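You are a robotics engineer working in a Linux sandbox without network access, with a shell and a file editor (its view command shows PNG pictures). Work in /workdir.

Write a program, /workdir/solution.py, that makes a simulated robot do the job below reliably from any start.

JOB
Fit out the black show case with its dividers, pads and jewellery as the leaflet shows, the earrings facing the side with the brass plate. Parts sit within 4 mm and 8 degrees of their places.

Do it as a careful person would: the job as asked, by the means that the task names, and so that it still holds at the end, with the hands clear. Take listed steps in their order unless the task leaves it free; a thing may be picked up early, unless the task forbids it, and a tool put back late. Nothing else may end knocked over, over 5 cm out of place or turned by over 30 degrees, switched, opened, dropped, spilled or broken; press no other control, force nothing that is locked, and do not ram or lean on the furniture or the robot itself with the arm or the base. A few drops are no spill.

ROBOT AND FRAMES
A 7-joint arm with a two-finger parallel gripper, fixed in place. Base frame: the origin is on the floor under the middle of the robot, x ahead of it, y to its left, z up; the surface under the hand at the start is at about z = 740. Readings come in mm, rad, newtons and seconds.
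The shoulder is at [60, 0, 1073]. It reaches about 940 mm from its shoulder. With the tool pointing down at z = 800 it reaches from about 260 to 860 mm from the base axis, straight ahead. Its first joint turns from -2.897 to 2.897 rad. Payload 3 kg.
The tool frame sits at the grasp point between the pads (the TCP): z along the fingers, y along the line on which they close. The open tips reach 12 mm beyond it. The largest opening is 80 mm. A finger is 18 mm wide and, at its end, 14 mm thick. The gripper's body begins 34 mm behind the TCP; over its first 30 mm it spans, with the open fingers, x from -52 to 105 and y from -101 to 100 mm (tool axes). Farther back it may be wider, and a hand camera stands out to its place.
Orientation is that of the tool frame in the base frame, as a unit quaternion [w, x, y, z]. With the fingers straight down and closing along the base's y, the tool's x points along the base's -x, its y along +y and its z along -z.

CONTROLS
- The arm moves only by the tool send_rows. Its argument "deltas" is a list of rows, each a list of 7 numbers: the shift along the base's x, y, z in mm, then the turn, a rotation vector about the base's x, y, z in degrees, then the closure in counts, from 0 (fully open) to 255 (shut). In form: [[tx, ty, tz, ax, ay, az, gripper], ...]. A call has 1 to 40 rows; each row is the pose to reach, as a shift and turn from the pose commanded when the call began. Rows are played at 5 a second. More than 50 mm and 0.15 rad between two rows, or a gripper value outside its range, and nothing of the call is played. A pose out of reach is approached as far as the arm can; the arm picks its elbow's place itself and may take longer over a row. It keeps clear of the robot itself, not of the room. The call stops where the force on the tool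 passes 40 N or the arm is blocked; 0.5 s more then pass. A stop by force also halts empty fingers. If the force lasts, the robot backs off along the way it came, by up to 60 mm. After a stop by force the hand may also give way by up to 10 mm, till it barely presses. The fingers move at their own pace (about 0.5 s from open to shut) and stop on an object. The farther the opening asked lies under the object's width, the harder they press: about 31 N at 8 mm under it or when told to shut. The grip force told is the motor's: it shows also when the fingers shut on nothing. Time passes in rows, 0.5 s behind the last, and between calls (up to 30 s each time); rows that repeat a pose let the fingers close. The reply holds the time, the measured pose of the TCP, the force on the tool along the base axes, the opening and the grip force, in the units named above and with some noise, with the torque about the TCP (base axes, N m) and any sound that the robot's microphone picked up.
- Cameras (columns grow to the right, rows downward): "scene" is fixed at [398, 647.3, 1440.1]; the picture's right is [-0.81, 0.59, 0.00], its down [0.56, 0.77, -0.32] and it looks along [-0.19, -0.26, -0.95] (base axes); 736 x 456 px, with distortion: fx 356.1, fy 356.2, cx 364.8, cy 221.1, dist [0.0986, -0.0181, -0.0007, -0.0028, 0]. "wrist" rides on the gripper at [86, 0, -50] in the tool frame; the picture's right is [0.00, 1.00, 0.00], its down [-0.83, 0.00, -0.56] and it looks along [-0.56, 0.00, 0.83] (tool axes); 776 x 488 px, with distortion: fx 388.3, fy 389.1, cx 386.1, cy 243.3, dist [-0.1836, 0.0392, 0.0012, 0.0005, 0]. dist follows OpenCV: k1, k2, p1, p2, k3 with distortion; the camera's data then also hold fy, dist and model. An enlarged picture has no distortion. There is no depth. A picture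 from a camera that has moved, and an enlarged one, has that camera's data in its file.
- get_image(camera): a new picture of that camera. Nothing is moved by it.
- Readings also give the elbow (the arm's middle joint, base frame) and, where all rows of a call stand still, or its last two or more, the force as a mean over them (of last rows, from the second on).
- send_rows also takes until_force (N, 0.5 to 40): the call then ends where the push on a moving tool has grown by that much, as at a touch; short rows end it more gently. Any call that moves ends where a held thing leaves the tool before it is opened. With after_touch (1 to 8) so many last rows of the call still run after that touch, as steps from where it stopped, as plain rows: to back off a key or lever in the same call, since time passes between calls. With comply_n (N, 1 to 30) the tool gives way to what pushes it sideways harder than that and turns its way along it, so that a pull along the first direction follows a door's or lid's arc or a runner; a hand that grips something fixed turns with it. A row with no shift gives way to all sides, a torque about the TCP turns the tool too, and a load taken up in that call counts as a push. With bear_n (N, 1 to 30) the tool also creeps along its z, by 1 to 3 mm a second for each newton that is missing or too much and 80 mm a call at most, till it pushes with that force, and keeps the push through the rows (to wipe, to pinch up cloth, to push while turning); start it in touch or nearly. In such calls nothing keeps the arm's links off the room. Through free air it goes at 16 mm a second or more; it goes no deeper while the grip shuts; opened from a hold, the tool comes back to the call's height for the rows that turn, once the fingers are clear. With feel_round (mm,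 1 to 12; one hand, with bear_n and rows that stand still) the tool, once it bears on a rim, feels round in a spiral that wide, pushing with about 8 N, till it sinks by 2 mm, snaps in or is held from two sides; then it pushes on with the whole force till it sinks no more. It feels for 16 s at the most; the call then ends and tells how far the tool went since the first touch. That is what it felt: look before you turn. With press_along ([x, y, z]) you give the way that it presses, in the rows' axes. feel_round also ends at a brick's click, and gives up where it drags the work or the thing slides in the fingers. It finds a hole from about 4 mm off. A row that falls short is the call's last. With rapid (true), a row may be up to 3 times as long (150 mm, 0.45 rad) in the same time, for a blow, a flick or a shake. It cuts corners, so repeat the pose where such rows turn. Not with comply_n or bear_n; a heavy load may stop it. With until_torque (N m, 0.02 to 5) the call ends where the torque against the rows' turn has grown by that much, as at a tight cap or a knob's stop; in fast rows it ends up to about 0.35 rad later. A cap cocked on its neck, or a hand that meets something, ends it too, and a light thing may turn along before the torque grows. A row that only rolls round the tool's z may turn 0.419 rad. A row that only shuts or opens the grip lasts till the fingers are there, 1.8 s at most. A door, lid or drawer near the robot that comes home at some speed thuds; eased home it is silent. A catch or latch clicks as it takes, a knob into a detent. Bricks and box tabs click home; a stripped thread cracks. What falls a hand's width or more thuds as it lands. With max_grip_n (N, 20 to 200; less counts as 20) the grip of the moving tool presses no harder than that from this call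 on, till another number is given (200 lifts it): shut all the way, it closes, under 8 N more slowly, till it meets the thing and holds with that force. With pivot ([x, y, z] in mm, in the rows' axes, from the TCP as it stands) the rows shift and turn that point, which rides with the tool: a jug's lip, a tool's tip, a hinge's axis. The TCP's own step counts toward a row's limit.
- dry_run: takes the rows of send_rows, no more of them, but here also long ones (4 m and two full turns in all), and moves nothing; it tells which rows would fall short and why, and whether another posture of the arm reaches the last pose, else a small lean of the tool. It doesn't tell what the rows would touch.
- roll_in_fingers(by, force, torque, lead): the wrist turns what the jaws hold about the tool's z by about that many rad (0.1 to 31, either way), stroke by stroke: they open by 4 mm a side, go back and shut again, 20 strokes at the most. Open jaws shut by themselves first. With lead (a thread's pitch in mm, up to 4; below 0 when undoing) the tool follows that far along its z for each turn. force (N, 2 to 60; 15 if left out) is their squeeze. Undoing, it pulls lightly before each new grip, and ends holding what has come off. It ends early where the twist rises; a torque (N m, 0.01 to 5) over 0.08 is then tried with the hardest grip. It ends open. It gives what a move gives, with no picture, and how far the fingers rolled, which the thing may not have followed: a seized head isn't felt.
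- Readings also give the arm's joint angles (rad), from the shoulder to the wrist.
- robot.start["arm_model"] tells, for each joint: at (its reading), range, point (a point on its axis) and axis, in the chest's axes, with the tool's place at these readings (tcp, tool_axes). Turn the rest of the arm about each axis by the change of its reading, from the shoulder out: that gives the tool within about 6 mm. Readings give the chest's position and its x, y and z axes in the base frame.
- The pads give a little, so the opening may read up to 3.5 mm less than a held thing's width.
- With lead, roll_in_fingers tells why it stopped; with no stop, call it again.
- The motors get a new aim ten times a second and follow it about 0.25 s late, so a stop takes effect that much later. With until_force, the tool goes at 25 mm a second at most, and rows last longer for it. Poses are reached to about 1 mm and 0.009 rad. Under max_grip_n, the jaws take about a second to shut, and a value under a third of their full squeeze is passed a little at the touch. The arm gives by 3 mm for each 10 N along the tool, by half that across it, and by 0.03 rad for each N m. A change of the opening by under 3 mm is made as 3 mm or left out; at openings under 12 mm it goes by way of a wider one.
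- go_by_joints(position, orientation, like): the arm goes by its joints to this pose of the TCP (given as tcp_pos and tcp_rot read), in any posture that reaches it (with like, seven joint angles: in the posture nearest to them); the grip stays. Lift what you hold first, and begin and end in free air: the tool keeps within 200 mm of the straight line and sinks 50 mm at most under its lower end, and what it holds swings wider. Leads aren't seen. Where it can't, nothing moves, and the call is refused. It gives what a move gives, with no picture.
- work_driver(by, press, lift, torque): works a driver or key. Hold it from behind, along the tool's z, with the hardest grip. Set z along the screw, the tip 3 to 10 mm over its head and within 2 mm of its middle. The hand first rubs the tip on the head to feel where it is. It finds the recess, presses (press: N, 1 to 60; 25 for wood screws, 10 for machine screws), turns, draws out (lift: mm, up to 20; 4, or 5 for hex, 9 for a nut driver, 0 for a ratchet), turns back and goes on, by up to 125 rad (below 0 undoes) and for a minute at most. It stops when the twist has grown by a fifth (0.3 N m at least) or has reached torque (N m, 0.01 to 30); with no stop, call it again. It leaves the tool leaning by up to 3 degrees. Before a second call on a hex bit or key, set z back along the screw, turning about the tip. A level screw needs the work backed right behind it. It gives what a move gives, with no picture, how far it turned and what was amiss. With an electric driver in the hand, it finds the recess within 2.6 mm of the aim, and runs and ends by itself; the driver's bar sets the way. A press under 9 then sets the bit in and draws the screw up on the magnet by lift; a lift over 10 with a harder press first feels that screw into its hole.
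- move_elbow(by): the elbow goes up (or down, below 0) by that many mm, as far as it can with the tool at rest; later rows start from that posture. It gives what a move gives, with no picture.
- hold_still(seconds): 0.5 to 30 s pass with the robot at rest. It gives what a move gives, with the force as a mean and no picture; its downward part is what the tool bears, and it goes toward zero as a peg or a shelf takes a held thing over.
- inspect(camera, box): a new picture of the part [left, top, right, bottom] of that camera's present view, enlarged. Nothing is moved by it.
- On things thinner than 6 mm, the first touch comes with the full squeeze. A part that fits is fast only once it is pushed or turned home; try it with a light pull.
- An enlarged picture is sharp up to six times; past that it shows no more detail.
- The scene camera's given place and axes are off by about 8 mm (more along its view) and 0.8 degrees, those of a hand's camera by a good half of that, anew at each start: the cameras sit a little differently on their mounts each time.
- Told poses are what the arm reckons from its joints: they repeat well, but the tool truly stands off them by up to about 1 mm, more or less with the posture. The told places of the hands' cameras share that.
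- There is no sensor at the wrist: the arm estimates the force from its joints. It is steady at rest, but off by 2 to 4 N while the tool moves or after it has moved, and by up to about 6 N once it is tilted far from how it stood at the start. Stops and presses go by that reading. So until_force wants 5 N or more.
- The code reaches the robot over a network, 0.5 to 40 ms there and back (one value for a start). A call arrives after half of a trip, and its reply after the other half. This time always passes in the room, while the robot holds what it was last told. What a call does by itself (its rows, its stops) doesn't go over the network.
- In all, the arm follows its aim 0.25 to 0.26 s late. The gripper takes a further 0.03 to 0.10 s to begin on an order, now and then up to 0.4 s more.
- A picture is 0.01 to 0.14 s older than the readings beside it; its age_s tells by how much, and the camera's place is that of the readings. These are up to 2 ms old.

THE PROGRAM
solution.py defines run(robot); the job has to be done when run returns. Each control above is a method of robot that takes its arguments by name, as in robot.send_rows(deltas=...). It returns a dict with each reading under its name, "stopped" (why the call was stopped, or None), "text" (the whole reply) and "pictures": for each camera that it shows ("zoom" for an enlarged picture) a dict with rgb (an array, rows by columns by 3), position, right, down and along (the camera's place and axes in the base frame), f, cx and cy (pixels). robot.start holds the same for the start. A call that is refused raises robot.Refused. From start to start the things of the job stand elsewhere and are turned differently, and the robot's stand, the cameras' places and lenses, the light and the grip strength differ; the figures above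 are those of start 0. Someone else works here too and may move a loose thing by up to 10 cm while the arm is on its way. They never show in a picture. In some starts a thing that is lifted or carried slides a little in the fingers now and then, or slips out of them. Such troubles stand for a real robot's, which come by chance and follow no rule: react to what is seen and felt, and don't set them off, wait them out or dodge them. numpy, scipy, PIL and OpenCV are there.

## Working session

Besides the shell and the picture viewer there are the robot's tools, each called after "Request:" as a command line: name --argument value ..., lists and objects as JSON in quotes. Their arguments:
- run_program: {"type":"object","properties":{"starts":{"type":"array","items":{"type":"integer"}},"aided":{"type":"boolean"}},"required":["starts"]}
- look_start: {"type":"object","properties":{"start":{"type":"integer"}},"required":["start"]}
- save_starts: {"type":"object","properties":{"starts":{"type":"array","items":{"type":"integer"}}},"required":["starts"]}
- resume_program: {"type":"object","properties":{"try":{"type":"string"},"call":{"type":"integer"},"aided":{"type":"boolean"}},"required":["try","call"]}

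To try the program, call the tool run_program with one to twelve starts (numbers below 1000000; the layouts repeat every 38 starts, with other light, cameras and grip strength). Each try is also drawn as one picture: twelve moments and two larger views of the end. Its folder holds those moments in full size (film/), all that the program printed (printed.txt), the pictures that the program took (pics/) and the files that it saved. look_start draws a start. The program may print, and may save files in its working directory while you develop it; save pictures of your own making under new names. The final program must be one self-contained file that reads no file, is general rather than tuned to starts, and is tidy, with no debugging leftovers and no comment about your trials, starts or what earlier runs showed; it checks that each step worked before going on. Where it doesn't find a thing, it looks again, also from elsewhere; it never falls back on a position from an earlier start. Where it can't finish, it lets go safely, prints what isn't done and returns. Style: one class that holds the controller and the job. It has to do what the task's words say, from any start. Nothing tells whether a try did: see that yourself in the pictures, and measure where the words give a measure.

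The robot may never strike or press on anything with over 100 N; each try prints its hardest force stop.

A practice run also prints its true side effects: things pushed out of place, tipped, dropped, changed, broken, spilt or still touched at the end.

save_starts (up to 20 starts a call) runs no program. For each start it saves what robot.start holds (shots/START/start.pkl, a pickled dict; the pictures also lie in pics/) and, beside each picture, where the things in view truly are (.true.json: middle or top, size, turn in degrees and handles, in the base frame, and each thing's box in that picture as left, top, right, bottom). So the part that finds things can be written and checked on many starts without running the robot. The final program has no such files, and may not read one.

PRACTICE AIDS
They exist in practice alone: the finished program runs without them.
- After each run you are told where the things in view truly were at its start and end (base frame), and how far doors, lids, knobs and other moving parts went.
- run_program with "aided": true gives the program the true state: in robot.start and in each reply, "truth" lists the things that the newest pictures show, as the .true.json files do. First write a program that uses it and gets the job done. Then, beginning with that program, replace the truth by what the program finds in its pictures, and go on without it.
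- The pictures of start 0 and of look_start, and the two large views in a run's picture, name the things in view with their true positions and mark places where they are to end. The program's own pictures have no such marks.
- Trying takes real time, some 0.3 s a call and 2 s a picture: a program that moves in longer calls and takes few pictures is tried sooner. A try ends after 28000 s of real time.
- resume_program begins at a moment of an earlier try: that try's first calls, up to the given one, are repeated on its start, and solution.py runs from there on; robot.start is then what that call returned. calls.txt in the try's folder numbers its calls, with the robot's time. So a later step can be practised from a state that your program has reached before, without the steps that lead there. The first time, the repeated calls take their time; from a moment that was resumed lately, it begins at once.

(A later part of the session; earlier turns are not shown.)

```bash
cd /workdir; cat src/d_find.py
```

```text
    # ------------------------------------------------------------ finding things

    def set_case(self, pose):
        self.case.pose = flat(*pose[:2, 3], self.table_z + BOARD_HEIGHT, heading(pose[:3, 0]))
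        for part in self.parts:
            if part.seat is not None:
                part.pose = self.case.pose @ part.seat

    def sweep_for_case(self):
        """Looks along the table until the case shows clearly."""
        first, best = np.clip(self.facing, -0.2, 0.8), (None, 0.0)
        for side in first + np.array([0, -0.8, 0.8, -1.6, 1.6]):
            target = turn(UP * side) @ (560, 0, TABLE_Z + 30)
            view = self.view_of(target, 470, [side], (25, 32, 40))
            if view is not None:
                best = max(best, find_case(view), key=lambda fit: fit[1])
                if best[1] > 0.75:
                    break
        return levelled(best[0]) if best[1] > 0.55 else None

    def measure_case(self):
        """Finds the case and the camera's true place on the hand. Returns the pictures it took."""
        case = self.sweep_for_case()
        if case is None:
            return None
        outward = heading(case[:3, 3] - self.shoulder)
        skew = (heading(case[:3, 0]) - outward + np.pi / 4) % (np.pi / 2) - np.pi / 4
        self.facing, self.middle = outward + (skew if abs(skew) < 25 * DEG else 0), case[:3, 3]
        # Until it is found, the leaflet is taken to stand close behind the case.
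        self.leaflet.pose = flat(*case[:2, 3], TABLE_Z, self.facing - np.pi / 2) @ flat(0, 225, 0)
        near = [self.view_of(carry(case, (0, 0, CASE_HEIGHT)), 250, self.facing + np.array(yaws) * DEG, slants)
                for yaws, slants in (((-90, -75, -60), (25, 34)), ((0,), (48, 54, 60)),
                                     ((90, 75), (25, 34)), ((170, 150, 130), (15, 5, 0)))]
        near, overhead = [view for view in near if view is not None], self.survey(SURVEY)
        if len(near) < 2 or len(overhead) < 2:
            return None
        sightings = [find_case(view, [case])[0] for view in (*near, overhead[0])]
        mount, case, support = calibrate(near + overhead, sightings, self.told_mount)
        if support < 0.7:
            return None
        self.mount, self.case.pose, self.table_z = mount, case, case[2, 3] - BOARD_HEIGHT
        for view in near + overhead:
            view.camera = view.tool @ mount
        self.balance_colours(near, overhead)
        return near, overhead

    def balance_colours(self, near, overhead):
        """Takes the light's cast out of the pictures, going by the cloth round the case."""
        around = [(x, y, 0) for x, y in product(range(-400, 401, 10), range(-200, 201, 10))]
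        colours = colours_at(overhead, carry(self.case.pose, around), self.solids())
        match = tint(colours, "cloth")
        gain = np.float32(CLOTH / np.median(colours[match >= match.max() / 2], 0))
        self.gain = self.gain * gain
        for view in near + overhead:
            view.image = view.image * gain

    def find_plate(self, views):
        """Turns the case's axes so that the brass plate is at -y."""
        plate = np.array([(x, -CASE_OUTER[1] - 0.6, z) for x, z in product(range(-20, 21, 4), (12, 15, 18))])
        sides = [self.case.pose, self.case.pose @ flat(0, 0, 0, np.pi)]
        for more in (None, *sides):
            if more is not None:
                yaws = heading(more[:3, 1]) + np.array([0, 25, -25, 50, -50]) * DEG
                view = self.view_of(carry(more, (0, -CASE_OUTER[1], 24)), 150, yaws, (45, 35, 25, 15))
                views = [] if view is None else [view]
            for side in sides:
                facing = [view for view in views if unit(carry(inverse(side), view.camera[:3, 3]) - plate[0])[1] < -0.2]
                colours = colours_at(facing, carry(side, plate), self.solids())
                if len(colours) > 10 and np.median(tint(colours, "brass")) > 0.5:
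                    self.case.pose = side
                    return True
        return False

    def survey(self, places):
        """Pictures from above these places, given from where the case first stood."""
        frame = flat(*self.middle, self.facing - np.pi / 2)
        views = [self.view_of(carry(frame, (x, y, 0)), 400, [self.facing], range(22, 60, 4), self.things)
                 for x, y in places]
        return [view for view in views if view is not None]

    def spot(self, views):
        """Seeks all the missing things in the pictures, the large ones first."""
        finders = {"board": self.find_board, "leaflet": self.find_leaflet, "long": self.find_divider,
                   "short": self.find_divider, "card": self.find_card}
        missing = [item for item in self.things if item.pose is None and item is not self.held]
        for item in sorted(missing, key=lambda item: {"bangle": 1, "ring": 2}.get(item.form.kind, 0)):
            if views and (item is self.board or self.board.pose is not None):
                item.pose = finders.get(item.form.kind, self.find_loose)(item, views)

    def blockers(self, item):
        return self.solids([item, self.board], 0.3)

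    def find_board(self, item, views):
        places = [place for view in views
                  for place in search(view, BOARD, self.table_z, item.colour, 1, self.blockers(item))]
        pose, support = best_fit(views, BOARD, [pose for _, pose in places], (8, 8, 0.3, 0.001, 0.001, 0.02),
                                 (8, 4, 2), self.blockers(item), draws=500)
        return alike(BOARD, pose, flat(0, 0, 0, self.facing - np.pi / 2)) if support > 0.42 else None

    def find_leaflet(self, item, views):
        pose = self.board.pose @ flat(0, BOARD.half[1] + 140, 0)
        for spread, reaches in (((90, 50, 0.5, 0.001, 0.001, 0.3), (32, 16, 8, 4, 2)),
                                ((20, 12, 1, 0.005, 0.001, 0.05), (12, 8, 4, 2))):
            pose, support = best_fit(views, LEAFLET, [pose], spread, reaches, self.blockers(item), draws=4000)
        return pose if support > 0.45 else None

    def find_divider(self, item, views):
        if self.divider_holder.pose is None:
            return None
        slots = [self.divider_holder.pose @ flat(0, y, 5) for y in (-35, 0, 35)]
        slots = [slot for slot in slots if self.is_free(item, slot)]
        if not slots:
            return None
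        pose, support = best_fit(views, item.form, slots, (15, 3, 1, 0.02, 0.003, 0.03), (6, 4, 2),
                                 self.blockers(item), draws=800)
        return pose if support > 0.45 and self.coloured(item, pose, views) else None

    def find_card(self, item, views):
        if self.card_holder.pose is None:
            return None
        head = np.array([(x, 0, z) for x, z in product(range(-22, 23, 4), (52, 56, 60))])
        upright = alike(CARD_HOLDER, self.card_holder.pose, self.board.pose) @ flat(0, 0, 4)
        starts = [upright @ pose_of((x, 0, 0), turn([lean, 0, 0]))
                  for x, lean in product(range(-110, 111, 4), (0.09, -0.09))]
        start = max(starts, key=lambda pose: tint(colours_at(views, carry(pose, head)), item.colour).sum())
        pose, support = best_fit(views, CARD, [start], (4, 1, 1, 0.08, 0.01, 0.02), (6, 4, 2), self.blockers(item))
        if support < 0.4 or not self.coloured(item, pose, views):
            return None
        # Earrings on the side in view hide much of the card's own colour.
        body = colours_at(views, carry(pose, head * (0.8, 1, 2) - 82 * UP), self.blockers(item))
        bare = len(body) > 10 and tint(body, item.colour).mean() > 0.85
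        front_in_view = carry(inverse(pose), views[0].camera[:3, 3])[1] < 0
        return pose @ flat(0, 0, 0, np.pi if bare == front_in_view else 0)

    def find_loose(self, item, views):
        """Tries the most likely places of a thing that lies on the board or near it."""
        form, places, tried, best = item.form, [], [], (None, 0.35)
        for view in views:
            if form.kind not in view.places:
                view.places[form.kind] = search(view, form, self.table_z + BOARD_HEIGHT,
                                                item.colour if form.turns else None, 6, self.blockers(item))
            places += view.places[form.kind]
        for _, pose in sorted(places, key=lambda place: -place[0]):
            near_board = (np.abs((inverse(self.board.pose) @ pose)[:2, 3]) < BOARD.half + 160).all()
            if (len(tried) < 5 and best[1] < 0.6 and near_board and self.is_free(item, pose)
                    and all(np.linalg.norm(pose[:2, 3] - other) > 10 for other in tried)):
                doubt = 15 if form is CARD_HOLDER else 5
                pose, support = max((self.settle(item, pose @ flat(0, 0, 0, yaw), views, doubt)
                                     for yaw in ((0, np.pi / 2) if form is CREAM else (0,))), key=lambda fit: fit[1])
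                tried.append(pose[:2, 3])
                if support > best[1] and self.is_free(item, pose) and self.coloured(item, pose, views):
                    best = pose, support
        return best[0]

    def is_free(self, item, pose):
        """Whether a thing's middle could be there, beside the others that are known."""
        others = [other for other in (self.case, self.leaflet, self.card_holder, *self.parts)
                  if other is not item and other.pose is not None]
        return all((np.abs(carry(inverse(other.pose), pose[:3, 3])[:2]) > other.form.half + 3).any()
                   for other in others)

    def coloured(self, item, pose, views):
        """Whether the pictures show the thing's own colour there."""
        form = item.form
        if form is CARD:
            points = np.array([(x, 0, z) for x, z in product(range(-20, 21, 4), (53, 59))])
        elif form.turns:
            points = form.outline[:, :3] * (*np.maximum(1 - 5 / form.half, 0), 1)
        else:
            rim, bore = np.split(form.outline[:, :3], 2)
            points = np.vstack([(rim + bore) / 2, bore - 3 * UP])
        colours = colours_at(views, carry(pose, points), self.blockers(item))
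        if len(colours) < 5:
            return False
        if form.turns:
            return tint(colours, item.colour).mean() > 0.3
        return item.colour == max(("gold", "silver"), key=lambda metal: tint(colours, metal).mean())

    def resting(self, form, pose):
        """The ways a shape may lie near a pose: on the board, on the table or aslant on the step."""
        board = self.board.pose
        local = carry(inverse(board) @ pose, (0, 0, form.height / 2))[:2]
        axis = (np.abs(local) - BOARD.half).argmax()
        beyond, outward = abs(local[axis]) - BOARD.half[axis], board[:3, axis] * np.sign(local[axis])
        yaw = heading(pose[:3, 0])
        radius = np.abs(outward @ turn(UP * yaw))[:2] @ form.half if form.turns else form.half[0]
        ways = [(BOARD_HEIGHT, 0.0)] * int(beyond < 8) + [(0.0, 0.0)] * int(beyond > radius - 8)
        if -8 < beyond < radius + 10:
            ways += [(BOARD_HEIGHT / k, np.arcsin(BOARD_HEIGHT / (k * radius))) for k in (1.25, 1.7)]
        middle = carry(pose, (0, 0, form.height / 2))[:2]
        poses = []
        for height, slope in ways:
            axes = turn(np.cross(UP, outward) * slope) @ turn(UP * yaw)
            poses.append(pose_of((*(middle - axes[:2, 2] * form.height / 2), self.table_z + height), axes))
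        return poses

    def settle(self, item, pose, views, doubt):
        """Fits a loose thing that lies within about doubt of a pose."""
        form, fits = item.form, []
        twist_doubt = min(doubt, 4) / form.half.max() if form.turns else 1e-3
        for start in self.resting(form, pose):
            level = tilt_of(start) < 0.01
            sway = 0.004 if level else 0.3 * tilt_of(start)
            fit, support = best_fit(views, form, [start], (doubt, doubt, 0.5 if level else 2, sway, sway, twist_doubt),
                                    (8, 4, 2), self.blockers(item), draws=1000 if level else 3000)
            fits.append((fit, support + 0.03 * level))
        return max(fits, key=lambda fit: fit[1])

    def take_stock(self, places):
        """Finds the loose things anew; what doesn't show stays where it was thought to be."""
        views = self.survey(places)
        loose = [item for item in self.things[3:] if item.seat is None and item is not self.held]
        former = [item.pose for item in loose]
        for item in loose:
            item.pose = None
        self.spot(views)
        for item, pose in zip(loose, former):
            if item.pose is None and pose is not None and self.is_free(item, pose):
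                item.pose = pose

    def seek(self, item, last=None):
        """Looks for a missing thing: where it last was, all over the board, then round the board."""
        if last is not None:
            view = self.view_of(last[:3, 3], 380, [self.facing], range(22, 60, 4), self.things)
            self.spot([] if view is None else [view])
        if item.pose is None:
            self.take_stock(SURVEY)
        if item.pose is None:
            self.spot(self.survey(WIDER_SURVEY))
        return item.pose is not None

    def lose(self, item):
        """Forgets where a thing is; with a divider or a card, its holder is in doubt too."""
        for holder, forms in ((self.divider_holder, (LONG, SHORT)), (self.card_holder, (CARD,))):
            if item is holder or any(item.form is form for form in forms):
                for other in self.things:
                    if other is holder or other.seat is None and any(other.form is form for form in forms):
                        other.pose = None
        item.pose = item.seat = None

    def close_view(self, item):
        """A picture of a thing from near by; dividers and cards are seen from their sides."""
        form = item.form
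        yaws = self.facing + np.array([0, -30, 30, -60, 60, 90]) * DEG
        slants = (30, 38, 46, 54, 62, 20)
        if form.half[1] < 3:
            across = heading(alike(LONG, item.pose, flat(0, 0, 0, self.facing - np.pi / 2))[:3, 1])
            yaws, slants = across + np.array([0, -25, 25, 180, -50, 50]) * DEG, (46, 54, 62, 38, 30)
        return self.view_of(carry(item.pose, (0, 0, form.height / 2)), 150 + 1.1 * form.half.max(), yaws, slants,
                            [item] if item.seat is None else self.things)

    def refit(self, item, views, doubt):
        """Measures a thing anew and tells whether it is still about where it was."""
        form = item.form
        if form.half[1] < 3:
            spread = (doubt, doubt / 2, 1, 0.05, 0.005, doubt / 2 / form.half[0])
            pose, support = best_fit(views, form, [item.pose], spread, (8, 4, 2), self.blockers(item))
        else:
            pose, support = self.settle(item, item.pose, views, doubt)
        if support < 0.45 or not self.coloured(item, pose, views[:1]):
            return False
        item.pose = pose
        return True

    def examine(self, item):
        """Measures a thing from near by, seeking it anew if it has gone. Returns the picture."""
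        last = None
        for _ in range(3):
            if item.pose is None and not self.seek(item, last):
                return None
            view = self.close_view(item)
            if view is not None and self.refit(item, [view], 4):
                return view
            last = item.pose
            self.lose(item)
        return None

    def held_solids(self, view):
        return [placed(solid, view.tool @ self.hold, 1.0) for solid in self.held.form.solids] if self.held else []

    def refit_case(self, view):
        """Measures the case, with the dividers that are in it, and returns its pose as this view shows it."""
        dividers = [part for part in self.parts if part.seat is not None and part.form.half[1] == 2]
        form = joined(CASE, [(part.form, part.seat) for part in dividers])
        blockers = self.solids([self.case, self.board, *dividers], 0.3) + self.held_solids(view)
        (pose, support), moved = (
            best_fit([view], form, [self.case.pose], (doubt, doubt, 0.3, 0.002, 0.002, doubt / 150),
                     (4 + doubt, 4, 2), blockers, draws=400 * doubt) for doubt in (1, 4))
        if moved[1] > support + 0.05:
            pose, support = moved
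        if support < 0.55:
            return None
        self.set_case(pose)
        return pose

    def seek_case(self):
        """Finds the case again after it has been moved."""
        for shift in (0, -150, 150):
            target = carry(self.case.pose, (shift, 0, CASE_HEIGHT))
            view = self.view_of(target, 400, [self.facing], range(22, 60, 4), self.things)
            if view is not None:
                pose, support = find_case(view, [self.case.pose], self.held_solids(view))
                if support > 0.5:
                    self.set_case(alike(CASE, pose, self.case.pose))
                    return self.refit_case(view) is not None
        return False
```

```bash
cd /workdir; cat src/e_job.py
```

```text
    # ------------------------------------------------------------ choosing a grip

    def stance(self, item):
        """The pose in which the jaws take a thing: they set a leaning card or divider upright."""
        return levelled(item.pose) if item.form.half[1] < 3 else item.pose

    def strain(self, pose):
        """What it costs the arm to work at a pose."""
        if not (self.in_reach(pose) and self.in_reach(shifted(pose, 70 * UP))):
            return np.inf
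        lean, yaw = self.lean_and_yaw(pose)
        return ((np.linalg.norm(lean) / (16 * DEG)) ** 2 + max(0.0, self.arm_shape(pose)[0] - 685) ** 2 / 300
                + 0.1 * abs(yaw - heading(pose[:3, 3] - self.shoulder) - 0.5) ** 2)

    def squeeze(self, pose, opening, without):
        """What it costs that the hand comes near other things on its way down to a pose."""
        way = [shifted(pose, height * UP) for height in (0, 4, 22, 45)]
        fingers = finger_points(opening)
        floor, beside = self.room(way[:1], fingers, without), self.room(way[1:], fingers, without)
        body = self.room(way, HAND_BODY, without) if floor > 0.6 and beside > 1.5 else 0
        return max(0.0, 5.5 - beside) ** 2 / 3 + max(0.0, 16 - body) ** 2 / 25 if body > 6 else np.inf

    def plan(self, item, goals, step=None, along=()):
        """The best grip that serves both where a thing is and at one of the goals.

        With a step, the goals are its seat in the case. along names what moves with the thing.
        """
        known, stance, options = {}, self.stance(item), []

        def rated(rate, pose, *more):
            key = (rate.__name__, (np.round(pose, 3) + 0.0).tobytes(), more[:1])
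            if key not in known:
                known[key] = rate(pose, *more)
            return known[key]

        def widest(pose, grip, plays, without):
            openings = [grip.width + 2 * play + 8 * (item.form is CARD) for play in plays]
            return min((rated(self.squeeze, pose, opening, without) + rank / 2, opening)
                       for rank, opening in enumerate(openings))

        for grip, goal in product(GRIPS[item.form.kind], goals):
            drop = max(step.drop, grip.drop) if step else 0.0
            take, put = stance @ grip.pose, shifted(goal, drop * UP) @ grip.pose
            cost = grip.cost + rated(self.strain, take) + rated(self.strain, put)
            if cost < np.inf:
                options.append(SimpleNamespace(cost=cost + 0.1 * (2 - take[:3, 0] @ put[:3, 0]), grip=grip,
                                               goal=goal, drop=drop, take=take, put=put))
        plans = []
        for plan in sorted(options, key=lambda option: option.cost):
            if len(plans) > 3 and plan.cost > min(other.cost for other in plans) + 1:
                break
            extra, plan.opening = widest(plan.take, plan.grip, (6, 3.5), [item])
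            if extra < np.inf:
                more, plan.release = widest(plan.put, plan.grip, (6, 2.5), [item, *along])
                plan.cost += extra + more
                plans += [plan] * int(plan.cost < np.inf)
        for plan in sorted(plans, key=lambda plan: plan.cost)[:12]:
            high_take, high_put = shifted(plan.take, 70 * UP), shifted(plan.put, 70 * UP)
            if self.reaches(high_take, plan.take, high_take, high_put, plan.put):
                return plan
        return None

    # ------------------------------------------------------------ taking and putting

    def take(self, item, plan, view):
        """Grips a thing that the view has just shown."""
        self.open_to(plan.opening)
        if not self.travel(shifted(plan.take, 42 * UP)):
            return False
        near = self.look()
        if not (self.is_there(item, near) and self.refit(item, [view, near], 1.5)):
            return False
        goal = self.stance(item) @ plan.grip.pose
        if not self.move(goal, 5, until_force=7) and np.linalg.norm((self.tool - goal)[:3, 3]) > 2:
            self.rise(45)
            self.take_stock(SURVEY)
            return False
        self.open_to(0)
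        if not self.grips(plan):
            self.let_go(plan.opening)
            return False
        self.held = item
        self.hold = self.gripped = inverse(plan.grip.pose)
        return True

    def grips(self, plan):
        """Whether the jaws stand as far apart as the thing is wide."""
        return max(plan.grip.width - 5, 0.4) < self.opening < plan.grip.width + 3.5

    def is_there(self, item, view):
        spread = (1.5, 1.5, 1.5, 0.02, 0.02, 0.02)
        return fit_pose([view], item.form, item.pose, spread, (6, 4, 2), self.blockers(item))[1] > 0.4

    def let_go(self, opening):
        """Opens a little and goes straight up."""
        if self.held:
            self.held.pose, self.held = self.tool @ self.hold, None
        self.open_to(opening)
        self.rise(45)

    def refit_held(self, view):
        """Measures how the thing sits in the fingers and tells whether it is still there."""
        form = self.held.form
        spin = 0.05 if form.turns == 4 else 0.01
        spreads = [(1.5, 0.6, 1.2, 0.012, 0.03, spin), (7, 1, 7, 0.02, 0.25, 4 * spin)]
        if form is CARD:
            # Seen edge-on, a card shows only where it hangs to the side.
            spreads = [(0.01, 0.6, 0.01, 0.02, 1e-4, spin)]
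        fits = [best_fit([view], form, [view.tool @ self.gripped], spread, (8, 4, 2), (), view.tool, draws)
                for spread, draws in zip(spreads, (1000, 6000))]
        (pose, support), slid = fits[0], fits[-1]
        self.dev("held", support, slid[1], inverse(view.tool) @ pose @ inverse(self.gripped), inverse(view.tool) @ slid[0] @ inverse(self.gripped))
        if slid[1] > max(support + 0.05, 0.45):
            pose, support = slid
            self.gripped = inverse(view.tool) @ pose
        if support > 0.4:
            self.hold = inverse(view.tool) @ pose
        return support > 0.4

    def refit_base(self, view, step):
        """Measures what a part goes into or onto, and returns the pose of the part's seat."""
        case, height = self.refit_case(view), step.seat[2, 3] - CASE_FLOOR
        if not height:
            return None if case is None else case @ step.seat
        pad = next(part for part in self.parts if part.seat is not None and part.form.half[0] == PAD_HALF
                   and np.hypot(*(part.seat - step.seat)[:2, 3]) < 10)
        pose, support = fit_pose([view], pad.form, pad.pose, (0.7, 0.7, 0.5, 0.003, 0.003, 0.01), (4, 3, 2),
                                 self.blockers(pad) + self.held_solids(view))
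        self.dev("pad", support, (inverse(pad.pose) @ pose)[:3, 3])
        if support < 0.45 and case is None:
            return None
        return alike(pad.form, pose if support > 0.45 else pad.pose, self.case.pose) @ flat(0, 0, height)

    def line_up(self, step, spin):
        """Brings the held part to just above the mouth of its seat, measuring both together."""
        item, height, lags = self.held, step.mouth + step.sag + 4, [np.zeros(6)]
        corners = np.array([(x, y, 0) for x, y in product(*zip(-item.form.half, item.form.half))])
        if not self.travel(shifted(self.case.pose @ step.seat @ spin, (height + 32) * UP) @ inverse(self.hold)):
            return None
        for attempt in range(9):
            view = self.look()
            if not self.refit_held(view):
                return None
            seat = self.refit_base(view, step)
            if seat is None:
                self.seek_case()
                return None
            now = view.tool @ self.hold
            wanted = shifted(levelled(seat @ spin), height * UP)
            if not item.form.turns:
                wanted = alike(item.form, wanted, now)
            miss = carry(wanted, corners) - carry(now, corners)
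            self.dev("miss", (miss @ wanted[:3, :3])[[0, 3]])
            if np.abs(miss[:, :2]).max() < step.play + 0.04 * attempt and np.abs(miss[:, 2]).max() < 1.5:
                break
            # The joints stick: come in the same way each time, and allow for how far the arm lags.
            lag = inverse(view.tool) @ self.aim
            lags += [np.r_[lag[:3, 3], turn_vector(lag)]] * bool(attempt)
            aim = wanted @ inverse(self.hold) @ twist(np.mean(lags, 0))
            aside = pose_of(aim[:3, 3] + turn(UP * heading(aim[:3, 3])) @ (1.5, 2.5, 5), turn(UP * 0.03) @ aim[:3, :3])
            if not self.follow(self.between(self.aim, aside, 10) + [aside] + [shifted(aim, k * UP) for k in (3, 1.5, 0)]):
                return None
        return seat

    def insert(self, step, plan, seat):
        """Lowers the lined-up part to its seat; where it catches, it is tried a little to each side."""
        def height():
            return (self.tool @ self.hold)[2, 3] - seat[2, 3]

        start, top, end = self.aim, height(), plan.drop or -2.0
        for tries, nudge in enumerate((None, None, (0.8, 0), (-0.8, 0), (0, 0.8), (0, -0.8), (0.8, 0.8), (-0.8, -0.8),
                      (0.8, -0.8), (-0.8, 0.8))):
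            levels, line = [height()], shifted(start, seat[:3, :2] @ (nudge or (0, 0)))
            if nudge:
                self.follow([shifted(self.aim, 3 * UP), *[shifted(line, (levels[0] + 3 - top) * UP)] * 2])
                levels = [levels[0] + 2, levels[0] + 1]
            while levels[-1] > end:
                free = end + step.sag + 5 < levels[-1] < step.mouth - 3 and step.form is not SHORT
                levels.append(max(levels[-1] - (3 if free else 1.2), end))
            self.follow([shifted(line, (level - top) * UP) for level in levels], until_force=6)
            self.dev("insert", nudge, height(), self.force)
            if not self.grips(plan):
                return False
            if height() < plan.drop + step.sag + 3 + min(tries, 3):
                return True
        self.move(start, 3)
        return False

    def put_in(self, step, plan):
        """Carries the held part to its seat and leaves it there."""
        spin = inverse(self.case.pose @ step.seat) @ plan.goal
        self.rise(14, 3)
        for _ in range(4):
            seat = self.line_up(step, spin) if self.grips(plan) else None
            if seat is not None and self.insert(step, plan, seat):
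                self.let_go(plan.release)
                return True
        self.put_down(plan, plan.take)
        return False

    def put_down(self, plan, pose):
        """Sets the held thing down with the tool at a pose; one that has slipped out is lost."""
        item = self.held
        if self.grips(plan) and self.travel(shifted(pose, 25 * UP)):
            self.move(shifted(pose, -UP), 3, until_force=6)
        held = self.grips(plan)
        self.let_go(plan.opening)
        if not held:
            self.slipped(item)
        return held

    def slipped(self, item):
        raise RuntimeError("slipped " + item.name)

    def check_seat(self, item, step):
        """Looks at a part that has been put in, and notes its seat if it sits there."""
        goal = alike(item.form, self.case.pose @ step.seat, item.pose)
        item.pose, item.seat = goal, inverse(self.case.pose) @ goal
        view, item.seat = self.close_view(item), None
        if view is None or self.refit_case(view) is None and not self.seek_case():
            return False
        goal = alike(item.form, self.case.pose @ step.seat, goal)
        tips = np.minimum(2 / item.form.half[::-1], 0.05)
        item.pose, support = best_fit([view], item.form, [goal], (1, 1, 2, *tips, 0.02), (6, 4, 2), self.blockers(item))
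        middle = (0, 0, item.form.height / 2)
        shift = np.linalg.norm(carry(item.pose, middle) - carry(goal, middle))
        angle = np.linalg.norm(turn_vector(inverse(goal) @ alike(item.form, item.pose, goal)))
        self.dev("seat", carry(inverse(goal), carry(item.pose, middle)) - middle, angle / DEG, support)
        if support < 0.4 or shift > 3.5 or angle > 7 * DEG:
            return False
        item.seat = inverse(self.case.pose) @ goal
        return True

    # ------------------------------------------------------------ getting at awkward things

    def slide_card_holder(self, shifts):
        """Slides the card holder, with its cards, to the first that can be done of these shifts from its home."""
        holder = self.card_holder
        for _ in range(3):
            view = self.examine(holder)
            if view is None:
                return False
            home = holder.pose if self.holder_home is None else alike(CARD_HOLDER, self.holder_home, holder.pose)
            cards = [part for part in self.parts if part.form is CARD and part.seat is None and part.pose is not None]
            goals = [shifted(home, shift) for shift in shifts]
            plans = (self.plan(holder, [goal], along=cards) for goal in goals if self.is_clear(holder, goal, cards))
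            plan = next(filter(None, plans), None)
            if plan is None:
                return False
            if self.take(holder, plan, view):
                self.holder_home, start = home, self.tool
                self.move(plan.put, 8, until_force=12)
                for card in cards:
                    card.pose = self.tool @ inverse(start) @ card.pose
                self.let_go(plan.opening)
                if np.linalg.norm((holder.pose - plan.goal)[:2, 3]) < 8:
                    return self.examine(holder) is not None
        return False

    def is_clear(self, item, pose, along=()):
        """Whether a thing has room to stand at a pose."""
        points = carry(pose, skin((*-item.form.half, 4), (*item.form.half, 8), 8))
        return gap(points, self.solids([item, self.board, *along])) > 8

    def bring_nearer(self, item, view):
        """Moves a part that no grip serves to an easier place; a card goes with its holder."""
        if item.form is CARD:
            return self.slide_card_holder([-way * self.board.pose[:3, 1] for way in (140, 100, 60)])
        places = [self.board.pose @ flat(x, y, BOARD_HEIGHT) for x, y in product((-260, -150, 150, 260), (-90, 0))]
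        goals = [place @ flat(0, 0, 0, yaw * DEG) for place in places if self.is_clear(item, place)
                 for yaw in range(0, 360, 90)]
        plan = self.plan(item, goals)
        if plan is not None and self.take(item, plan, view):
            self.rise(14, 3)
            self.put_down(plan, plan.put)
        return plan is not None

    # ------------------------------------------------------------ the job

    def choose(self, step):
        """The nearest of the loose parts that suit a step."""
        parts = [part for part in self.parts
                 if part.form is step.form and part.colour == step.colour and part.seat is None]
        return min(parts, key=lambda part: np.inf if part.pose is None
                   else np.hypot(*(part.pose[:3, 3] - self.shoulder)[:2]))

    def goals(self, step):
        count = step.form.turns or len(ALL_ROUND)
        return [self.case.pose @ step.seat @ flat(0, 0, 0, 2 * np.pi * k / count) for k in range(count)]

    def fit_part(self, step):
        item, may_move = self.choose(step), True
        for _ in range(6):
            view = self.examine(item)
            if view is None:
                return False
            plan = self.plan(item, self.goals(step), step)
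            if may_move and (plan is None or item.form is CARD and plan.cost > 6):
                may_move = False
                self.bring_nearer(item, view)
            elif plan is None:
                return False
            elif self.take(item, plan, view) and self.put_in(step, plan):
                if self.check_seat(item, step):
                    return True
                raise RuntimeError("not seated")
        return False

    def prepare(self):
        """Finds the case, its front and the things round it."""
        for _ in range(3):
            views = self.measure_case()
            if views:
                guess, self.leaflet.pose = self.leaflet.pose, None
                self.spot(views[1])
                self.leaflet.pose = guess if self.leaflet.pose is None else self.leaflet.pose
                if self.board.pose is not None and self.find_plate(views[0] + views[1]):
                    return True
        return False

    def do_job(self, first=0):
        for step in STEPS[first:]:
            if not self.fit_part(step):
                return False
        if self.holder_home is not None:
            self.slide_card_holder([np.zeros(3)])
        return True
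```

```bash
cd /workdir; for f in build dev main main_s ed lib show world t13; do echo "#### $f"; cat w/$f.py; done; ls runs | tail -30
```

```text
#### build
import sys,glob,pickle,base64,argparse
a=argparse.ArgumentParser(); a.add_argument('--resume',nargs=2); a.add_argument('--loud',default='examine plan take line_up insert check_seat'); a.add_argument('--main',default='w/main.py'); a.add_argument('--final',action='store_true'); a.add_argument('-v',type=int,default=1); a.add_argument('--nokeep',action='store_true')
a=a.parse_args()
src=''.join(open(f).read() for f in sorted(glob.glob('/workdir/src/*.py')))
if not a.final:
    res=None
    if a.resume:
        L=pickle.load(open(f'/workdir/runs/{a.resume[0]}/log.pkl','rb')); i=int(a.resume[1]); n,st=L['steps'][i]
        res=(n,i,base64.b64encode(pickle.dumps(st)).decode(),base64.b64encode(pickle.dumps(L['start'])).decode()); print('resume',a.resume[0],'call',n)
    src+=f'\nRESUME={res!r}\nLOUD={a.loud!r}\nVERBOSE={a.v}\nKEEP={not a.nokeep}\n'+open('/workdir/w/dev.py').read()+open('/workdir/'+a.main).read()
compile(src,'solution.py','exec'); open('/workdir/solution.py','w').write(src)
#### dev


# ======== development harness
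import pickle,base64,time,traceback
np.set_printoptions(precision=2,suppress=True,linewidth=200)
_F=open('dev.txt','w',buffering=1); say=print
def print(*a,**k): say(*a,file=_F)
class Counting:
    def __init__(s,robot,n0): s.r=robot; s.start=robot.start; s.Refused=robot.Refused; s.n=n0; s.t=robot.start.get('t',0); s.pic=0; s.truth=robot.start.get('truth')
    def __getattr__(s,k):
        f=getattr(s.r,k)
        def g(**kw):
            s.n+=1; r=f(**kw); s.t=r.get('t',s.t); s.q=r.get('joint angles',getattr(s,'q',None))
            if k=='get_image': s.pic+=1; s.truth=r.get('truth')
            if k=='send_rows' and (r['stopped'] or 'out of reach' in r['text']): print('   ! call',s.n,str(r['stopped']).replace('the force on the tool changed by as much as was asked; the commanded pose now lies on the row\'s line, as far along as the tool got','touch'),'F',r['force'],'open',r['grip_width'],'at',r['tcp_pos'],'' if r['stopped'] else r['text'][:300])
            if k=='send_rows' and ('sound' in r['text'] or 'thud' in r['text'] or 'click' in r['text']): print('   ! sound',s.n,[l for l in r['text'].split('\n') if 'sound' in l or 'thud' in l or 'click' in l])
            if k=='dry_run' and 'fall short' in r['text'] and VERBOSE>1: print('   dry',r['text'][:200])
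            return r
        return g
def state_of(s):
    return dict(gain=s.gain,mount=s.mount,told=s.told_mount,aim=s.aim,grip=s.grip,table_z=s.table_z,middle=s.middle,facing=s.facing,poses=[(x.pose,x.seat) for x in s.things],held=None if s.held is None else [x is s.held for x in s.things].index(True),hold=s.hold,gripped=s.gripped,home=s.holder_home)
def set_state(s,d):
    s.mount,s.told_mount,s.aim,s.grip,s.table_z,s.middle,s.facing,s.hold,s.holder_home=[d[k] for k in 'mount told aim grip table_z middle facing hold home'.split()]
    for x,(p,q) in zip(s.things,d['poses']): x.pose,x.seat=p,q
    s.gain=d.get('gain',s.gain); s.gripped=d.get('gripped'); s.held=None if d['held'] is None else s.things[d['held']]
def brief(x):
    if isinstance(x,SimpleNamespace):
        if hasattr(x,'name'): return x.name
        if hasattr(x,'image'): return 'view%d'%x.n
        if hasattr(x,'mouth'): return '%s/%s'%(x.form.kind,x.colour)
        if hasattr(x,'take'): return 'plan(c%.1f lean %.0f/%.0f yaw %.0f/%.0f open %.0f%s)'%(x.cost,tilt_of(x.take@pose_of(axes=TOOL_DOWN))/DEG,tilt_of(x.put@pose_of(axes=TOOL_DOWN))/DEG,heading(-x.take[:3,0])/DEG,heading(-x.put[:3,0])/DEG,x.opening,' drop%.0f'%x.drop*(x.drop>0))
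        return 'ns'
    if isinstance(x,np.ndarray) and x.shape==(4,4): return 'P(%.1f %.1f %.1f y%.2f t%.1f)'%(*x[:3,3],heading(x[:3,0])/DEG,tilt_of(x)/DEG)
    if isinstance(x,(list,tuple)): return '['+','.join(brief(y) for y in x[:4])+']'
    if isinstance(x,(float,np.floating)): return '%.3g'%x
    return str(x)
def run(robot):
    R=Counting(robot,RESUME[0] if RESUME else 0)
    if RESUME:
        R.start=dict(pickle.loads(base64.b64decode(RESUME[3])),**{k:robot.start[k] for k in ('tcp_pos','tcp_rot','force','grip_width','stopped','elbow')})
    s=ShowCaseFitter(R); LOG={'views':[],'fits':[],'steps':{}}; t0=time.time(); sup=[]
    if RESUME: set_state(s,pickle.loads(base64.b64decode(RESUME[2])))
    look=s.look
    def lk():
        v=look(); v.n=len(LOG['views']); LOG['views'].append(dict(call=R.n,q=R.q,truth=R.truth,state=state_of(s),jpg=cv2.imencode('.jpg',((v.image/s.gain)[...,::-1]*255+.5).clip(0,255).astype(np.uint8),[cv2.IMWRITE_JPEG_QUALITY,97,cv2.IMWRITE_JPEG_SAMPLING_FACTOR,cv2.IMWRITE_JPEG_SAMPLING_FACTOR_444])[1] if KEEP else None,**{k:getattr(v,k) for k in ('tool','camera','focal','centre','dist','fingers')})); return v
    s.look=lk
    bf=globals()['best_fit']
    def bfit(views,form,*a,**k):
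        r=bf(views,form,*a,**k); LOG['fits'].append(([v.n for v in views],form.kind,r[0],r[1])); sup.append('%s:%.2f'%(form.kind[:4],r[1])); return r
    globals()['best_fit']=bfit
    def wrap(name,always):
        f=getattr(s,name)
        def g(*a,**k):
            if name=='fit_part':
                i=[x is a[0] for x in STEPS].index(True); LOG['steps'].setdefault(i,(R.n,state_of(s))); print('== step',i,brief(a[0]),'call',R.n,'t %.0f real %.0f'%(R.t,time.time()-t0))
            n=len(sup); r=f(*a,**k)
            if always or r is None or r is False:
                extra=''
                if name=='refit_held': extra=brief(pose_of(axes=TOOL_DOWN)@s.hold)
                if name=='take': extra='open %.1f'%s.opening
                if name=='insert': extra='F %s'%s.force
                print('  ',name,*[brief(x) for x in a if not isinstance(x,list)][:2],'->',brief(r),' '.join(sup[n:][-6:]),extra,'v%d'%(len(LOG['views'])-1))
            return r
        g.__name__=name; setattr(s,name,g)
    for name in LOUD.split():
        if hasattr(s,name): wrap(name,True)
    for name in 'fit_part travel view_of refit refit_case refit_held refit_base is_there examine seek seek_case take plan line_up'.split():
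        if name not in LOUD.split(): wrap(name,False)
    s.dev=lambda *a: print('     ',*[brief(x) if not (isinstance(x,np.ndarray) and x.shape!=(4,4)) else str(x.ravel()) for x in a])
    try: main(s,RESUME[1] if RESUME else None)
    except Exception as e: traceback.print_exc(file=_F); say('EXC',repr(e))
    finally:
        print('end t %.0f real %.0f'%(R.t,time.time()-t0)); say('seated',sum(p.seat is not None for p in s.parts),'real %.0f'%(time.time()-t0))
        LOG['start']={k:(v if k!='pictures' else {'wrist':{a:b for a,b in v['wrist'].items() if a!='rgb'}}) for k,v in R.start.items() if k not in ('text','truth')}
        pickle.dump(LOG,open('log.pkl','wb'))
#### main
def main(s,first):
    if first is None:
        print('prepare',s.prepare(),[x.name for x in s.things if x.pose is None])
    try: s.do_job(first or 0)
    except RuntimeError:
        p=s.tool[:3,3].copy(); p[2]=760
        s.view_of(p,300,[s.facing],range(22,60,4),s.things); s.survey(SURVEY); raise
#### main_s
class Skip(Exception): pass
def main(s,first):
    COLOURS['gone']=((9,.1),(9,.1),(2,3))
    def slipped(item):
        p=s.tool[:3,3].copy(); p[2]=760; T={}
        key={'red':'drum'}.get(item.form.kind,item.form.kind)
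        s.open_to(60)
        for d,yaws in ((300,[s.facing]),(200,s.facing+np.array([50,-50,80])*DEG)):
            v=s.view_of(p,d,yaws,range(22,60,4),s.things)
            for t in s.robot.truth: T[(t['name'],tuple(t['centre']))]=t
        ts=[t for t in T.values() if key in t['name'].replace('earring','') and (item.form.turns in (2,4) or item.colour in t['name'])]
        ts=[t for t in ts if all(o is item or o.pose is None or o.form is not item.form or np.linalg.norm(o.pose[:2,3]-t['centre'][:2])>10 for o in s.parts)]
        print('SLIP',item.name,'at',p,'v',v and v.n,ts); say('SLIP',item.name,[(t['centre'],t['tilt']) for t in ts])
        if ts and ts[0]['tilt']<8 and ts[0]['foot_top_z'][0]<757:
            t=ts[0]; item.pose=flat(*t['centre'][:2],t['foot_top_z'][0]+s.table_z-740,t['yaw']*DEG)
            if item.form is CARD: s.lose(item)
        else:
            item.colour='gone'; item.pose=flat(0,-2000,0); raise Skip()
    s.slipped=slipped
    cs=s.check_seat
    def check(item,step):
        if not cs(item,step):
            say('NOT SEATED',item.name); item.pose=alike(item.form,s.case.pose@step.seat,item.pose); item.seat=inverse(s.case.pose)@item.pose
        return True
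    s.check_seat=check
    if first is None: print('prepare',s.prepare(),[x.name for x in s.things if x.pose is None])
    for step in STEPS[first or 0:]:
        if step.seat[2,3]>CASE_FLOOR and not any(p.seat is not None and p.form.half[0]==PAD_HALF and np.hypot(*(p.seat-step.seat)[:2,3])<10 for p in s.parts): continue
        try:
            if not s.fit_part(step): say('FAILED',step.form.kind,step.colour)
        except Skip: pass
    if s.holder_home is not None: say('home',s.slide_card_holder([np.zeros(3)]))
    s.survey(SURVEY[:1])
#### ed
def sub(path,a,b,n=1):
    path='/workdir/src/'+{'a':'a_geometry.py','b':'b_vision.py','c':'c_arm.py','d':'d_find.py','e':'e_job.py'}.get(path,path)
    s=open(path).read(); assert s.count(a)>=1,(path,a); open(path,'w').write(s.replace(a,b) if n==0 else s.replace(a,b,n))
def method(path,name,text):
    import re
    path='/workdir/src/'+{'a':'a_geometry.py','b':'b_vision.py','c':'c_arm.py','d':'d_find.py','e':'e_job.py'}.get(path,path)
    s=open(path).read(); m=re.search(r'^( *)def %s\('%name,s,re.M); ind=m.group(1)
    e=re.compile(r'\n\n+(?= {0,%d}\S)'%len(ind)).search(s,m.end())
    end=e.start()+1 if e else len(s)
    open(path,'w').write(s[:m.start()]+(text.strip('\n')+'\n' if text.strip() else '')+s[end+(0 if text.strip() else 1):])
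#### lib
import pickle,sys,numpy as np
_src=''.join(open('/workdir/src/'+f).read() for f in sorted(__import__('os').listdir('/workdir/src')) if f.endswith('.py'))
exec(compile(_src,'/workdir/w/_all.py','exec'),globals())
open('/workdir/w/_all.py','w').write(_src)
sys.path.insert(0,'/workdir/w')
from mont import mont
np.set_printoptions(precision=2,suppress=True,linewidth=170)
def load(path):
    d=pickle.load(open(path,'rb'))
    for v in d['views'].values(): v.image=v.image.astype(np.float32)/255; v.places={}; v.field=edge_field(v.image,.8)
    return d
def bgr(view): return np.ascontiguousarray((view.image[...,::-1]*255).clip(0,255).astype(np.uint8))
def draw(view,items,scale=2,blockers=(),up=True,crop=None):
    im=cv2.resize(bgr(view),None,fx=scale,fy=scale,interpolation=cv2.INTER_CUBIC)
    allp=[]
    for it in items:
        form,pose=it[:2]; col=it[2] if len(it)>2 else (0,255,0)
        e=visible_edges(view,form,pose,blockers)
        if not len(e): continue
        px=(project(view,carry(inverse(view.camera)@pose,e[:,:3]))+.5)*scale-.5; allp.append(px)
        for p in px: cv2.circle(im,(int(round(p[0]*16)),int(round(p[1]*16))),14,col,-1,cv2.LINE_AA,4)
    if crop and allp:
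        a=np.vstack(allp); c=(a.min(0)+a.max(0))/2; h=max((a.max(0)-a.min(0)).max()/2+crop*scale,20)
        im=cv2.getRectSubPix(im,(int(2*h),int(2*h)),(float(c[0]),float(c[1])))
    return np.ascontiguousarray(im[::-1,::-1]) if up else im
def loadc(s):
    import glob
    p=sorted(glob.glob(f'/workdir/runs/01[01]_start{s}/data.pkl'))[-1]
    d=load(p); m,cs=pickle.load(open(p.replace('data','cal'),'rb'))
    for v in d['views'].values(): v.camera=v.tool@m
    if np.cos(heading(cs[:3,1])-heading(cs[:3,3]))<0: cs=cs@flat(0,0,0,np.pi)
    d['cal']=m; d['case']=cs
    return d
SETS=(13,17,38,41,42,44,49,54,60,62,64,70)
class FakeRobot:
    class Refused(Exception): pass
    def __init__(s): s.start=pickle.load(open('/workdir/shots/0/start.pkl','rb'))
    def dry_run(s,**k): return {'text':'every row is in reach'}
def fitter(d):
    f=ShowCaseFitter(FakeRobot()); f.mount=d['cal']; f.case.pose=d['case']; f.table_z=d['case'][2,3]-9; f.facing=heading(d['case'][:3,1]); return f
def compare(f,T):
    o=''
    for it in f.things:
        if it.pose is None: o+=' MISSING:'+it.name; continue
        c=carry(it.pose,(0,0,it.form.height/2)); key={'long':'long','short':'short','cream':'cream','blue':'blue','red':'red '}.get(it.form.kind,it.form.kind)
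        ts=[t for t in T if key in t['name'].replace('earring','') and (it.form.turns in(2,4) or it.colour in t['name'])]
        if not ts or it in f.things[:5]: continue
        t=min(ts,key=lambda t:np.linalg.norm(c-t['centre'])); e=c-t['centre']+[0,0,.7]
        dy=(heading(it.pose[:3,0])/DEG-t['yaw']); m=360/it.form.turns if it.form.turns else 1e-9; dy=(dy+m/2)%m-m/2
        dt=tilt_of(it.pose)/DEG-t['tilt']
        if np.linalg.norm(e)>1.8 or abs(dy)>1.5 or abs(dt)>2.5: o+=' [%s %s y%.1f t%.0f/%d]'%(it.name,e.round(1),dy,tilt_of(it.pose)/DEG,t['tilt'])
    return o
def ortho(view,frame,half,step):
    u,v=np.meshgrid(*[np.arange(-h,h+step/2,step) for h in half])
    c=sample(view.image,project(view,carry(inverse(view.camera)@frame,np.stack([u,v,0*u],-1))),cv2.INTER_CUBIC)
    return np.ascontiguousarray((c[::-1,:,::-1]*255).clip(0,255).astype(np.uint8))
def grid(im,half,step,every=10):
    for t in range(-int(half[0])//every*every,int(half[0])+1,every):
        x=int((t+half[0])/step); cv2.line(im,(x,0),(x,8 if t%50 else 20),(0,255,255)); cv2.line(im,(x,im.shape[0]-(8 if t%50 else 20)),(x,im.shape[0]),(0,255,255))
    for t in range(-int(half[1])//every*every,int(half[1])+1,every):
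        y=int((half[1]-t)/step); cv2.line(im,(0,y),(8 if t%50 else 20,y),(0,255,255)); cv2.line(im,(im.shape[1]-(8 if t%50 else 20),y),(im.shape[1],y),(0,255,255))
    return im
FORMS={f.kind:f for f in (CASE,LONG,SHORT,CREAM,BLUE,RED,RING,BANGLE,CARD,DIVIDER_HOLDER,CARD_HOLDER,BOARD,LEAFLET)}
class Log:
    def __init__(s,run):
        s.d=pickle.load(open(f'/workdir/runs/{run}/log.pkl','rb')); s.c={}
        s.gain=s.d['views'][-1]['state'].get('gain')
        if s.gain is None:
            s.gain=np.ones(3,np.float32); b=[v for v,k,p,su in s.d['fits'] if k=='board']
            if b:
                f=s.fitter(b[0][-1]+1); vs=[s.view(n) for n in b[0]]
                for v in vs: v.camera=v.tool@f.mount
                for it in f.things[1:]: it.pose=None
                f.balance_colours([],vs); s.gain=f.gain; s.c={}
    def view(s,n):
        if n not in s.c:
            r=s.d['views'][n]; im=cv2.imdecode(r['jpg'],1)[...,::-1].astype(np.float32)/255*s.gain
            s.c[n]=SimpleNamespace(image=im,field=edge_field(im,.8),places={},n=n,**{k:r[k] for k in ('tool','camera','focal','centre','dist','fingers')})
        return s.c[n]
    def fits(s,n): return [(FORMS[k],p,su) for vs,k,p,su in s.d['fits'] if vs[-1]==n]
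    def fitter(s,n):
        f=ShowCaseFitter(FakeRobot()); d=s.d['views'][n]['state']
        f.mount,f.told_mount,f.aim,f.grip,f.table_z,f.middle,f.facing,f.hold,f.holder_home=[d[k] for k in 'mount told aim grip table_z middle facing hold home'.split()]
        for x,(p,q) in zip(f.things,d['poses']): x.pose,x.seat=p,q
        f.held=None if d['held'] is None else f.things[d['held']]; f.tool=s.d['views'][n]['tool']; f.dev=lambda *a:None; f.gripped=d.get('gripped')
        return f
    def show(s,n,scale=1,crop=None,kinds=None):
        cols=[(0,255,0),(0,0,255),(255,255,0),(255,0,255)]
        F=[f for f in s.fits(n) if kinds is None or f[0].kind in kinds]
        return draw(s.view(n),[(f,p,cols[i%4]) for i,(f,p,su) in enumerate(F)],scale,crop=crop)
#### show
import sys; sys.path.insert(0,'/workdir/w')
from lib import *
L=Log(sys.argv[1]); ns=[int(x) for x in sys.argv[2].split(',')]; cols=int(sys.argv[3]) if len(sys.argv)>3 else 2; w=int(sys.argv[4]) if len(sys.argv)>4 else 776
mont([L.show(n,1) for n in ns],'/workdir/w/m.png',cols,w,ns)
#### world
from lib import *
from tr import truth
def world(i):
    T=truth(i); f=ShowCaseFitter(FakeRobot()); f.dev=lambda *a:None
    c=[t for t in T if 'case' in t['name']][0]; case=flat(*c['centre'][:2],749,c['yaw']*DEG); f.case.pose=case
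    b=case if np.cos(heading(case[:3,1])-heading(case[:3,3]))>0 else case@flat(0,0,0,np.pi)
    f.board.pose=b@flat(0,-65,-9); f.facing=heading(b[:3,1]); f.middle=case[:3,3]
    f.leaflet.pose=b@flat(0,205,-9); f.divider_holder.pose=f.board.pose@flat(0,-110,9); f.card_holder.pose=f.board.pose@flat(280,115,9)
    used=[]
    for it in f.parts:
        key={'red':'drum'}.get(it.form.kind,it.form.kind)
        ts=[t for t in T if key in t['name'].replace('earring','') and (it.form.turns in(2,4) or it.colour in t['name']) and not any(t is u for u in used)]
        if not ts: print('  (no truth for',it.name,')'); continue
        t=ts[0]; used.append(t); p=flat(*t['centre'][:2],t['centre'][2]-it.form.height/2,t['yaw']*DEG)
        if t['tilt']>5.5 and it.form.half[1]>3:
            ws=f.resting(it.form,p); p=min(ws,key=lambda w:abs(tilt_of(w)/DEG-t['tilt']))
            ax=unit(np.cross(UP,p[:3,2])); R=turn(ax*t['tilt']*DEG)@turn(UP*t['yaw']*DEG); p=pose_of(np.array(t['centre'])-R[:,2]*it.form.height/2,R)
        it.pose=p
    return f
#### t13
import sys,time; sys.path.insert(0,'/workdir/w')
from world import *
for i in map(int,sys.argv[1:]):
    f=world(i); o=''; t0=time.time()
    for st in STEPS:
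        it=f.choose(st)
        if it.pose is None: continue
        p=f.plan(it,f.goals(st),st); r=np.hypot(*(it.pose[:3,3]-f.shoulder)[:2])
        if p is None: o+=' [%s NONE r%.0f t%.0f]'%(it.name,r,tilt_of(it.pose)/DEG)
        elif p.cost>4: o+=' [%s c%.0f r%.0f %.0f/%.0f]'%(it.name,p.cost,r,np.arccos(-p.take[2,2])/DEG,np.arccos(-p.put[2,2])/DEG)
        it.seat=st.seat if p is None else inverse(f.case.pose)@p.goal; it.pose=f.case.pose@it.seat
    print(i,'case r%.0f'%np.hypot(*(f.case.pose[:3,3]-f.shoulder)[:2]),o,'%.0fs'%(time.time()-t0),flush=True)
015_start108
015_start77
015_start78
015_start83
016_start114
016_start115
016_start117
016_start118
016_start120
016_start124
016_start125
016_start127
016_start131
016_start134
016_start139
016_start146
017_start153
017_start155
017_start157
017_start159
017_start161
017_start163
017_start165
017_start166
017_start168
017_start169
017_start171
017_start173
018_start161
019_start161
```

View /workdir/start0/pics/000_scene.png

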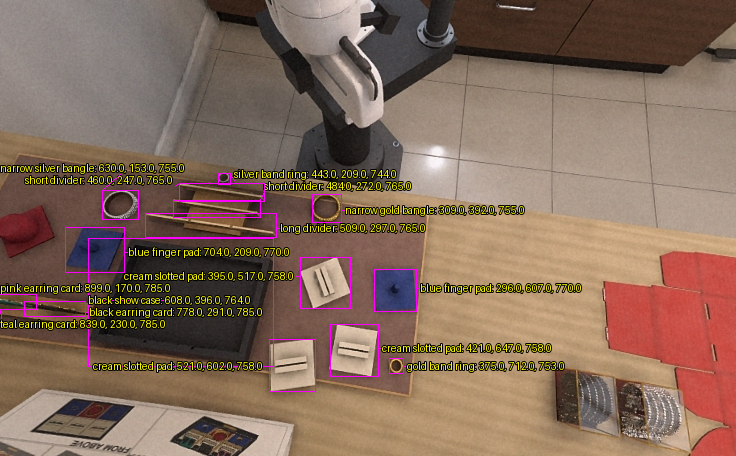

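```bash
cd /workdir; for d in runs/01[3-7]_*; do if grep -qE "SLIP|left the tool|slipped" $d/dev.txt 2>/dev/null; then echo "== $d"; grep -E "SLIP|left the tool|slipped|sound" $d/dev.txt | cut -c1-420; fi; done
```

```text
== runs/015_start108
   ! call 129 stopped in row 5: the held thing left the tool; the commanded pose is now the measured one F [-0.8, -0.1, -0.9] open 0.0 
    self.slipped(item)
  File "solution.py", line 1316, in slipped
    raise RuntimeError("slipped " + item.name)
RuntimeError: slipped pale wood short
== runs/015_start78
   ! call 173 stopped in row 5: the held thing left the tool; the commanded pose is now the measured one F [-1.0, -0.1, -1.2] open 0.0 
    self.slipped(item)
  File "solution.py", line 1316, in slipped
    raise RuntimeError("slipped " + item.name)
RuntimeError: slipped cream
== runs/016_start114
   ! call 295 stopped in row 7: the held thing left the tool; the commanded pose is now the measured one F [0.5, 0.4, 0.0] open 0.0 at [636.6, 311.3, 840.1] 
SLIP blue at [636.9 311.4 760. ] v 69 [{'name': 'blue finger pad', 'centre': [662.0, 272.0, 800.0], 'size': [75.0, 75.0, 42.0], 'yaw': -45.0, 'tilt': 0, 'foot_top_z': [779.0, 821.0]}]
== runs/016_start120
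   ! call 183 stopped in row 5: the held thing left the tool; the commanded pose is now the measured one F [0.7, 0.1, -1.2] open 0.0 at [410.0, 540.3, 825.2] 
SLIP cream at [410.5 539.8 760. ] v 40 [{'name': 'cream slotted pad', 'centre': [368.0, 575.0, 758.0], 'size': [75.0, 75.0, 19.0], 'yaw': -47.0, 'tilt': 0, 'foot_top_z': [749.0, 768.0]}]
   ! call 206 stopped in row 5: the held thing left the tool; the commanded pose is now the measured one F [-0.8, 1.3, -0.1] open 0.0 at [367.8, 574.4, 781.5] 
SLIP cream at [367.2 574.  760. ] v 44 [{'name': 'cream slotted pad', 'centre': [368.0, 575.0, 758.0], 'size': [75.0, 75.0, 19.0], 'yaw': -47.0, 'tilt': 0, 'foot_top_z': [749.0, 768.0]}]
   ! call 768 stopped in row 12: the held thing left the tool; the commanded pose is now the measured one F [-0.9, 1.6, -1.2] open 0.0 at [669.7, 314.1, 914.9] 
SLIP pink card at [669.3 314.3 760. ] v None [{'name': 'pink earring card', 'centre': [677.0, 253.0, 756.0], 'size': [50.0, 5.0, 64.0], 'yaw': -47.0, 'tilt': 104, 'foot_top_z': [746.0, 767.0]}]
== runs/016_start134
   ! call 253 stopped in row 7: the held thing left the tool; the commanded pose is now the measured one F [-1.8, 2.6, -0.5] open 0.0 at [422.9, 588.4, 824.0] 
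SLIP cream at [423.1 588.3 760. ] v 55 [{'name': 'cream slotted pad', 'centre': [409.0, 604.0, 758.0], 'size': [75.0, 75.0, 19.0], 'yaw': 115.0, 'tilt': 0, 'foot_top_z': [749.0, 768.0]}]
== runs/016_start139
   ! call 286 stopped in row 9: the held thing left the tool; the commanded pose is now the measured one F [-0.6, 0.0, 0.4] open 0.0 at [399.4, 467.7, 833.2] 
SLIP blue at [399.3 467.2 760. ] v 61 [{'name': 'blue finger pad', 'centre': [364.0, 519.0, 770.0], 'size': [75.0, 75.0, 42.0], 'yaw': -16.0, 'tilt': 0, 'foot_top_z': [749.0, 791.0]}]
== runs/017_start163
   ! call 361 stopped in row 4: the held thing left the tool; the commanded pose is now the measured one F [0.8, 0.0, -1.6] open 0.0 at [473.0, 115.1, 822.1] 
SLIP gold ring at [472.3 115.  760. ] v 76 []
== runs/017_start171
   ! call 292 stopped in row 5: the held thing left the tool; the commanded pose is now the measured one F [-0.8, 0.8, -0.2] open 7.9 at [690.9, -108.4, 777.0] 
SLIP silver bangle at [ 690.5 -108.4  760. ] v 64 [{'name': 'narrow silver bangle', 'centre': [692.0, -116.0, 755.0], 'size': [60.0, 60.0, 12.0], 'yaw': -103.0, 'tilt': 0, 'foot_top_z': [749.0, 761.0]}]
```

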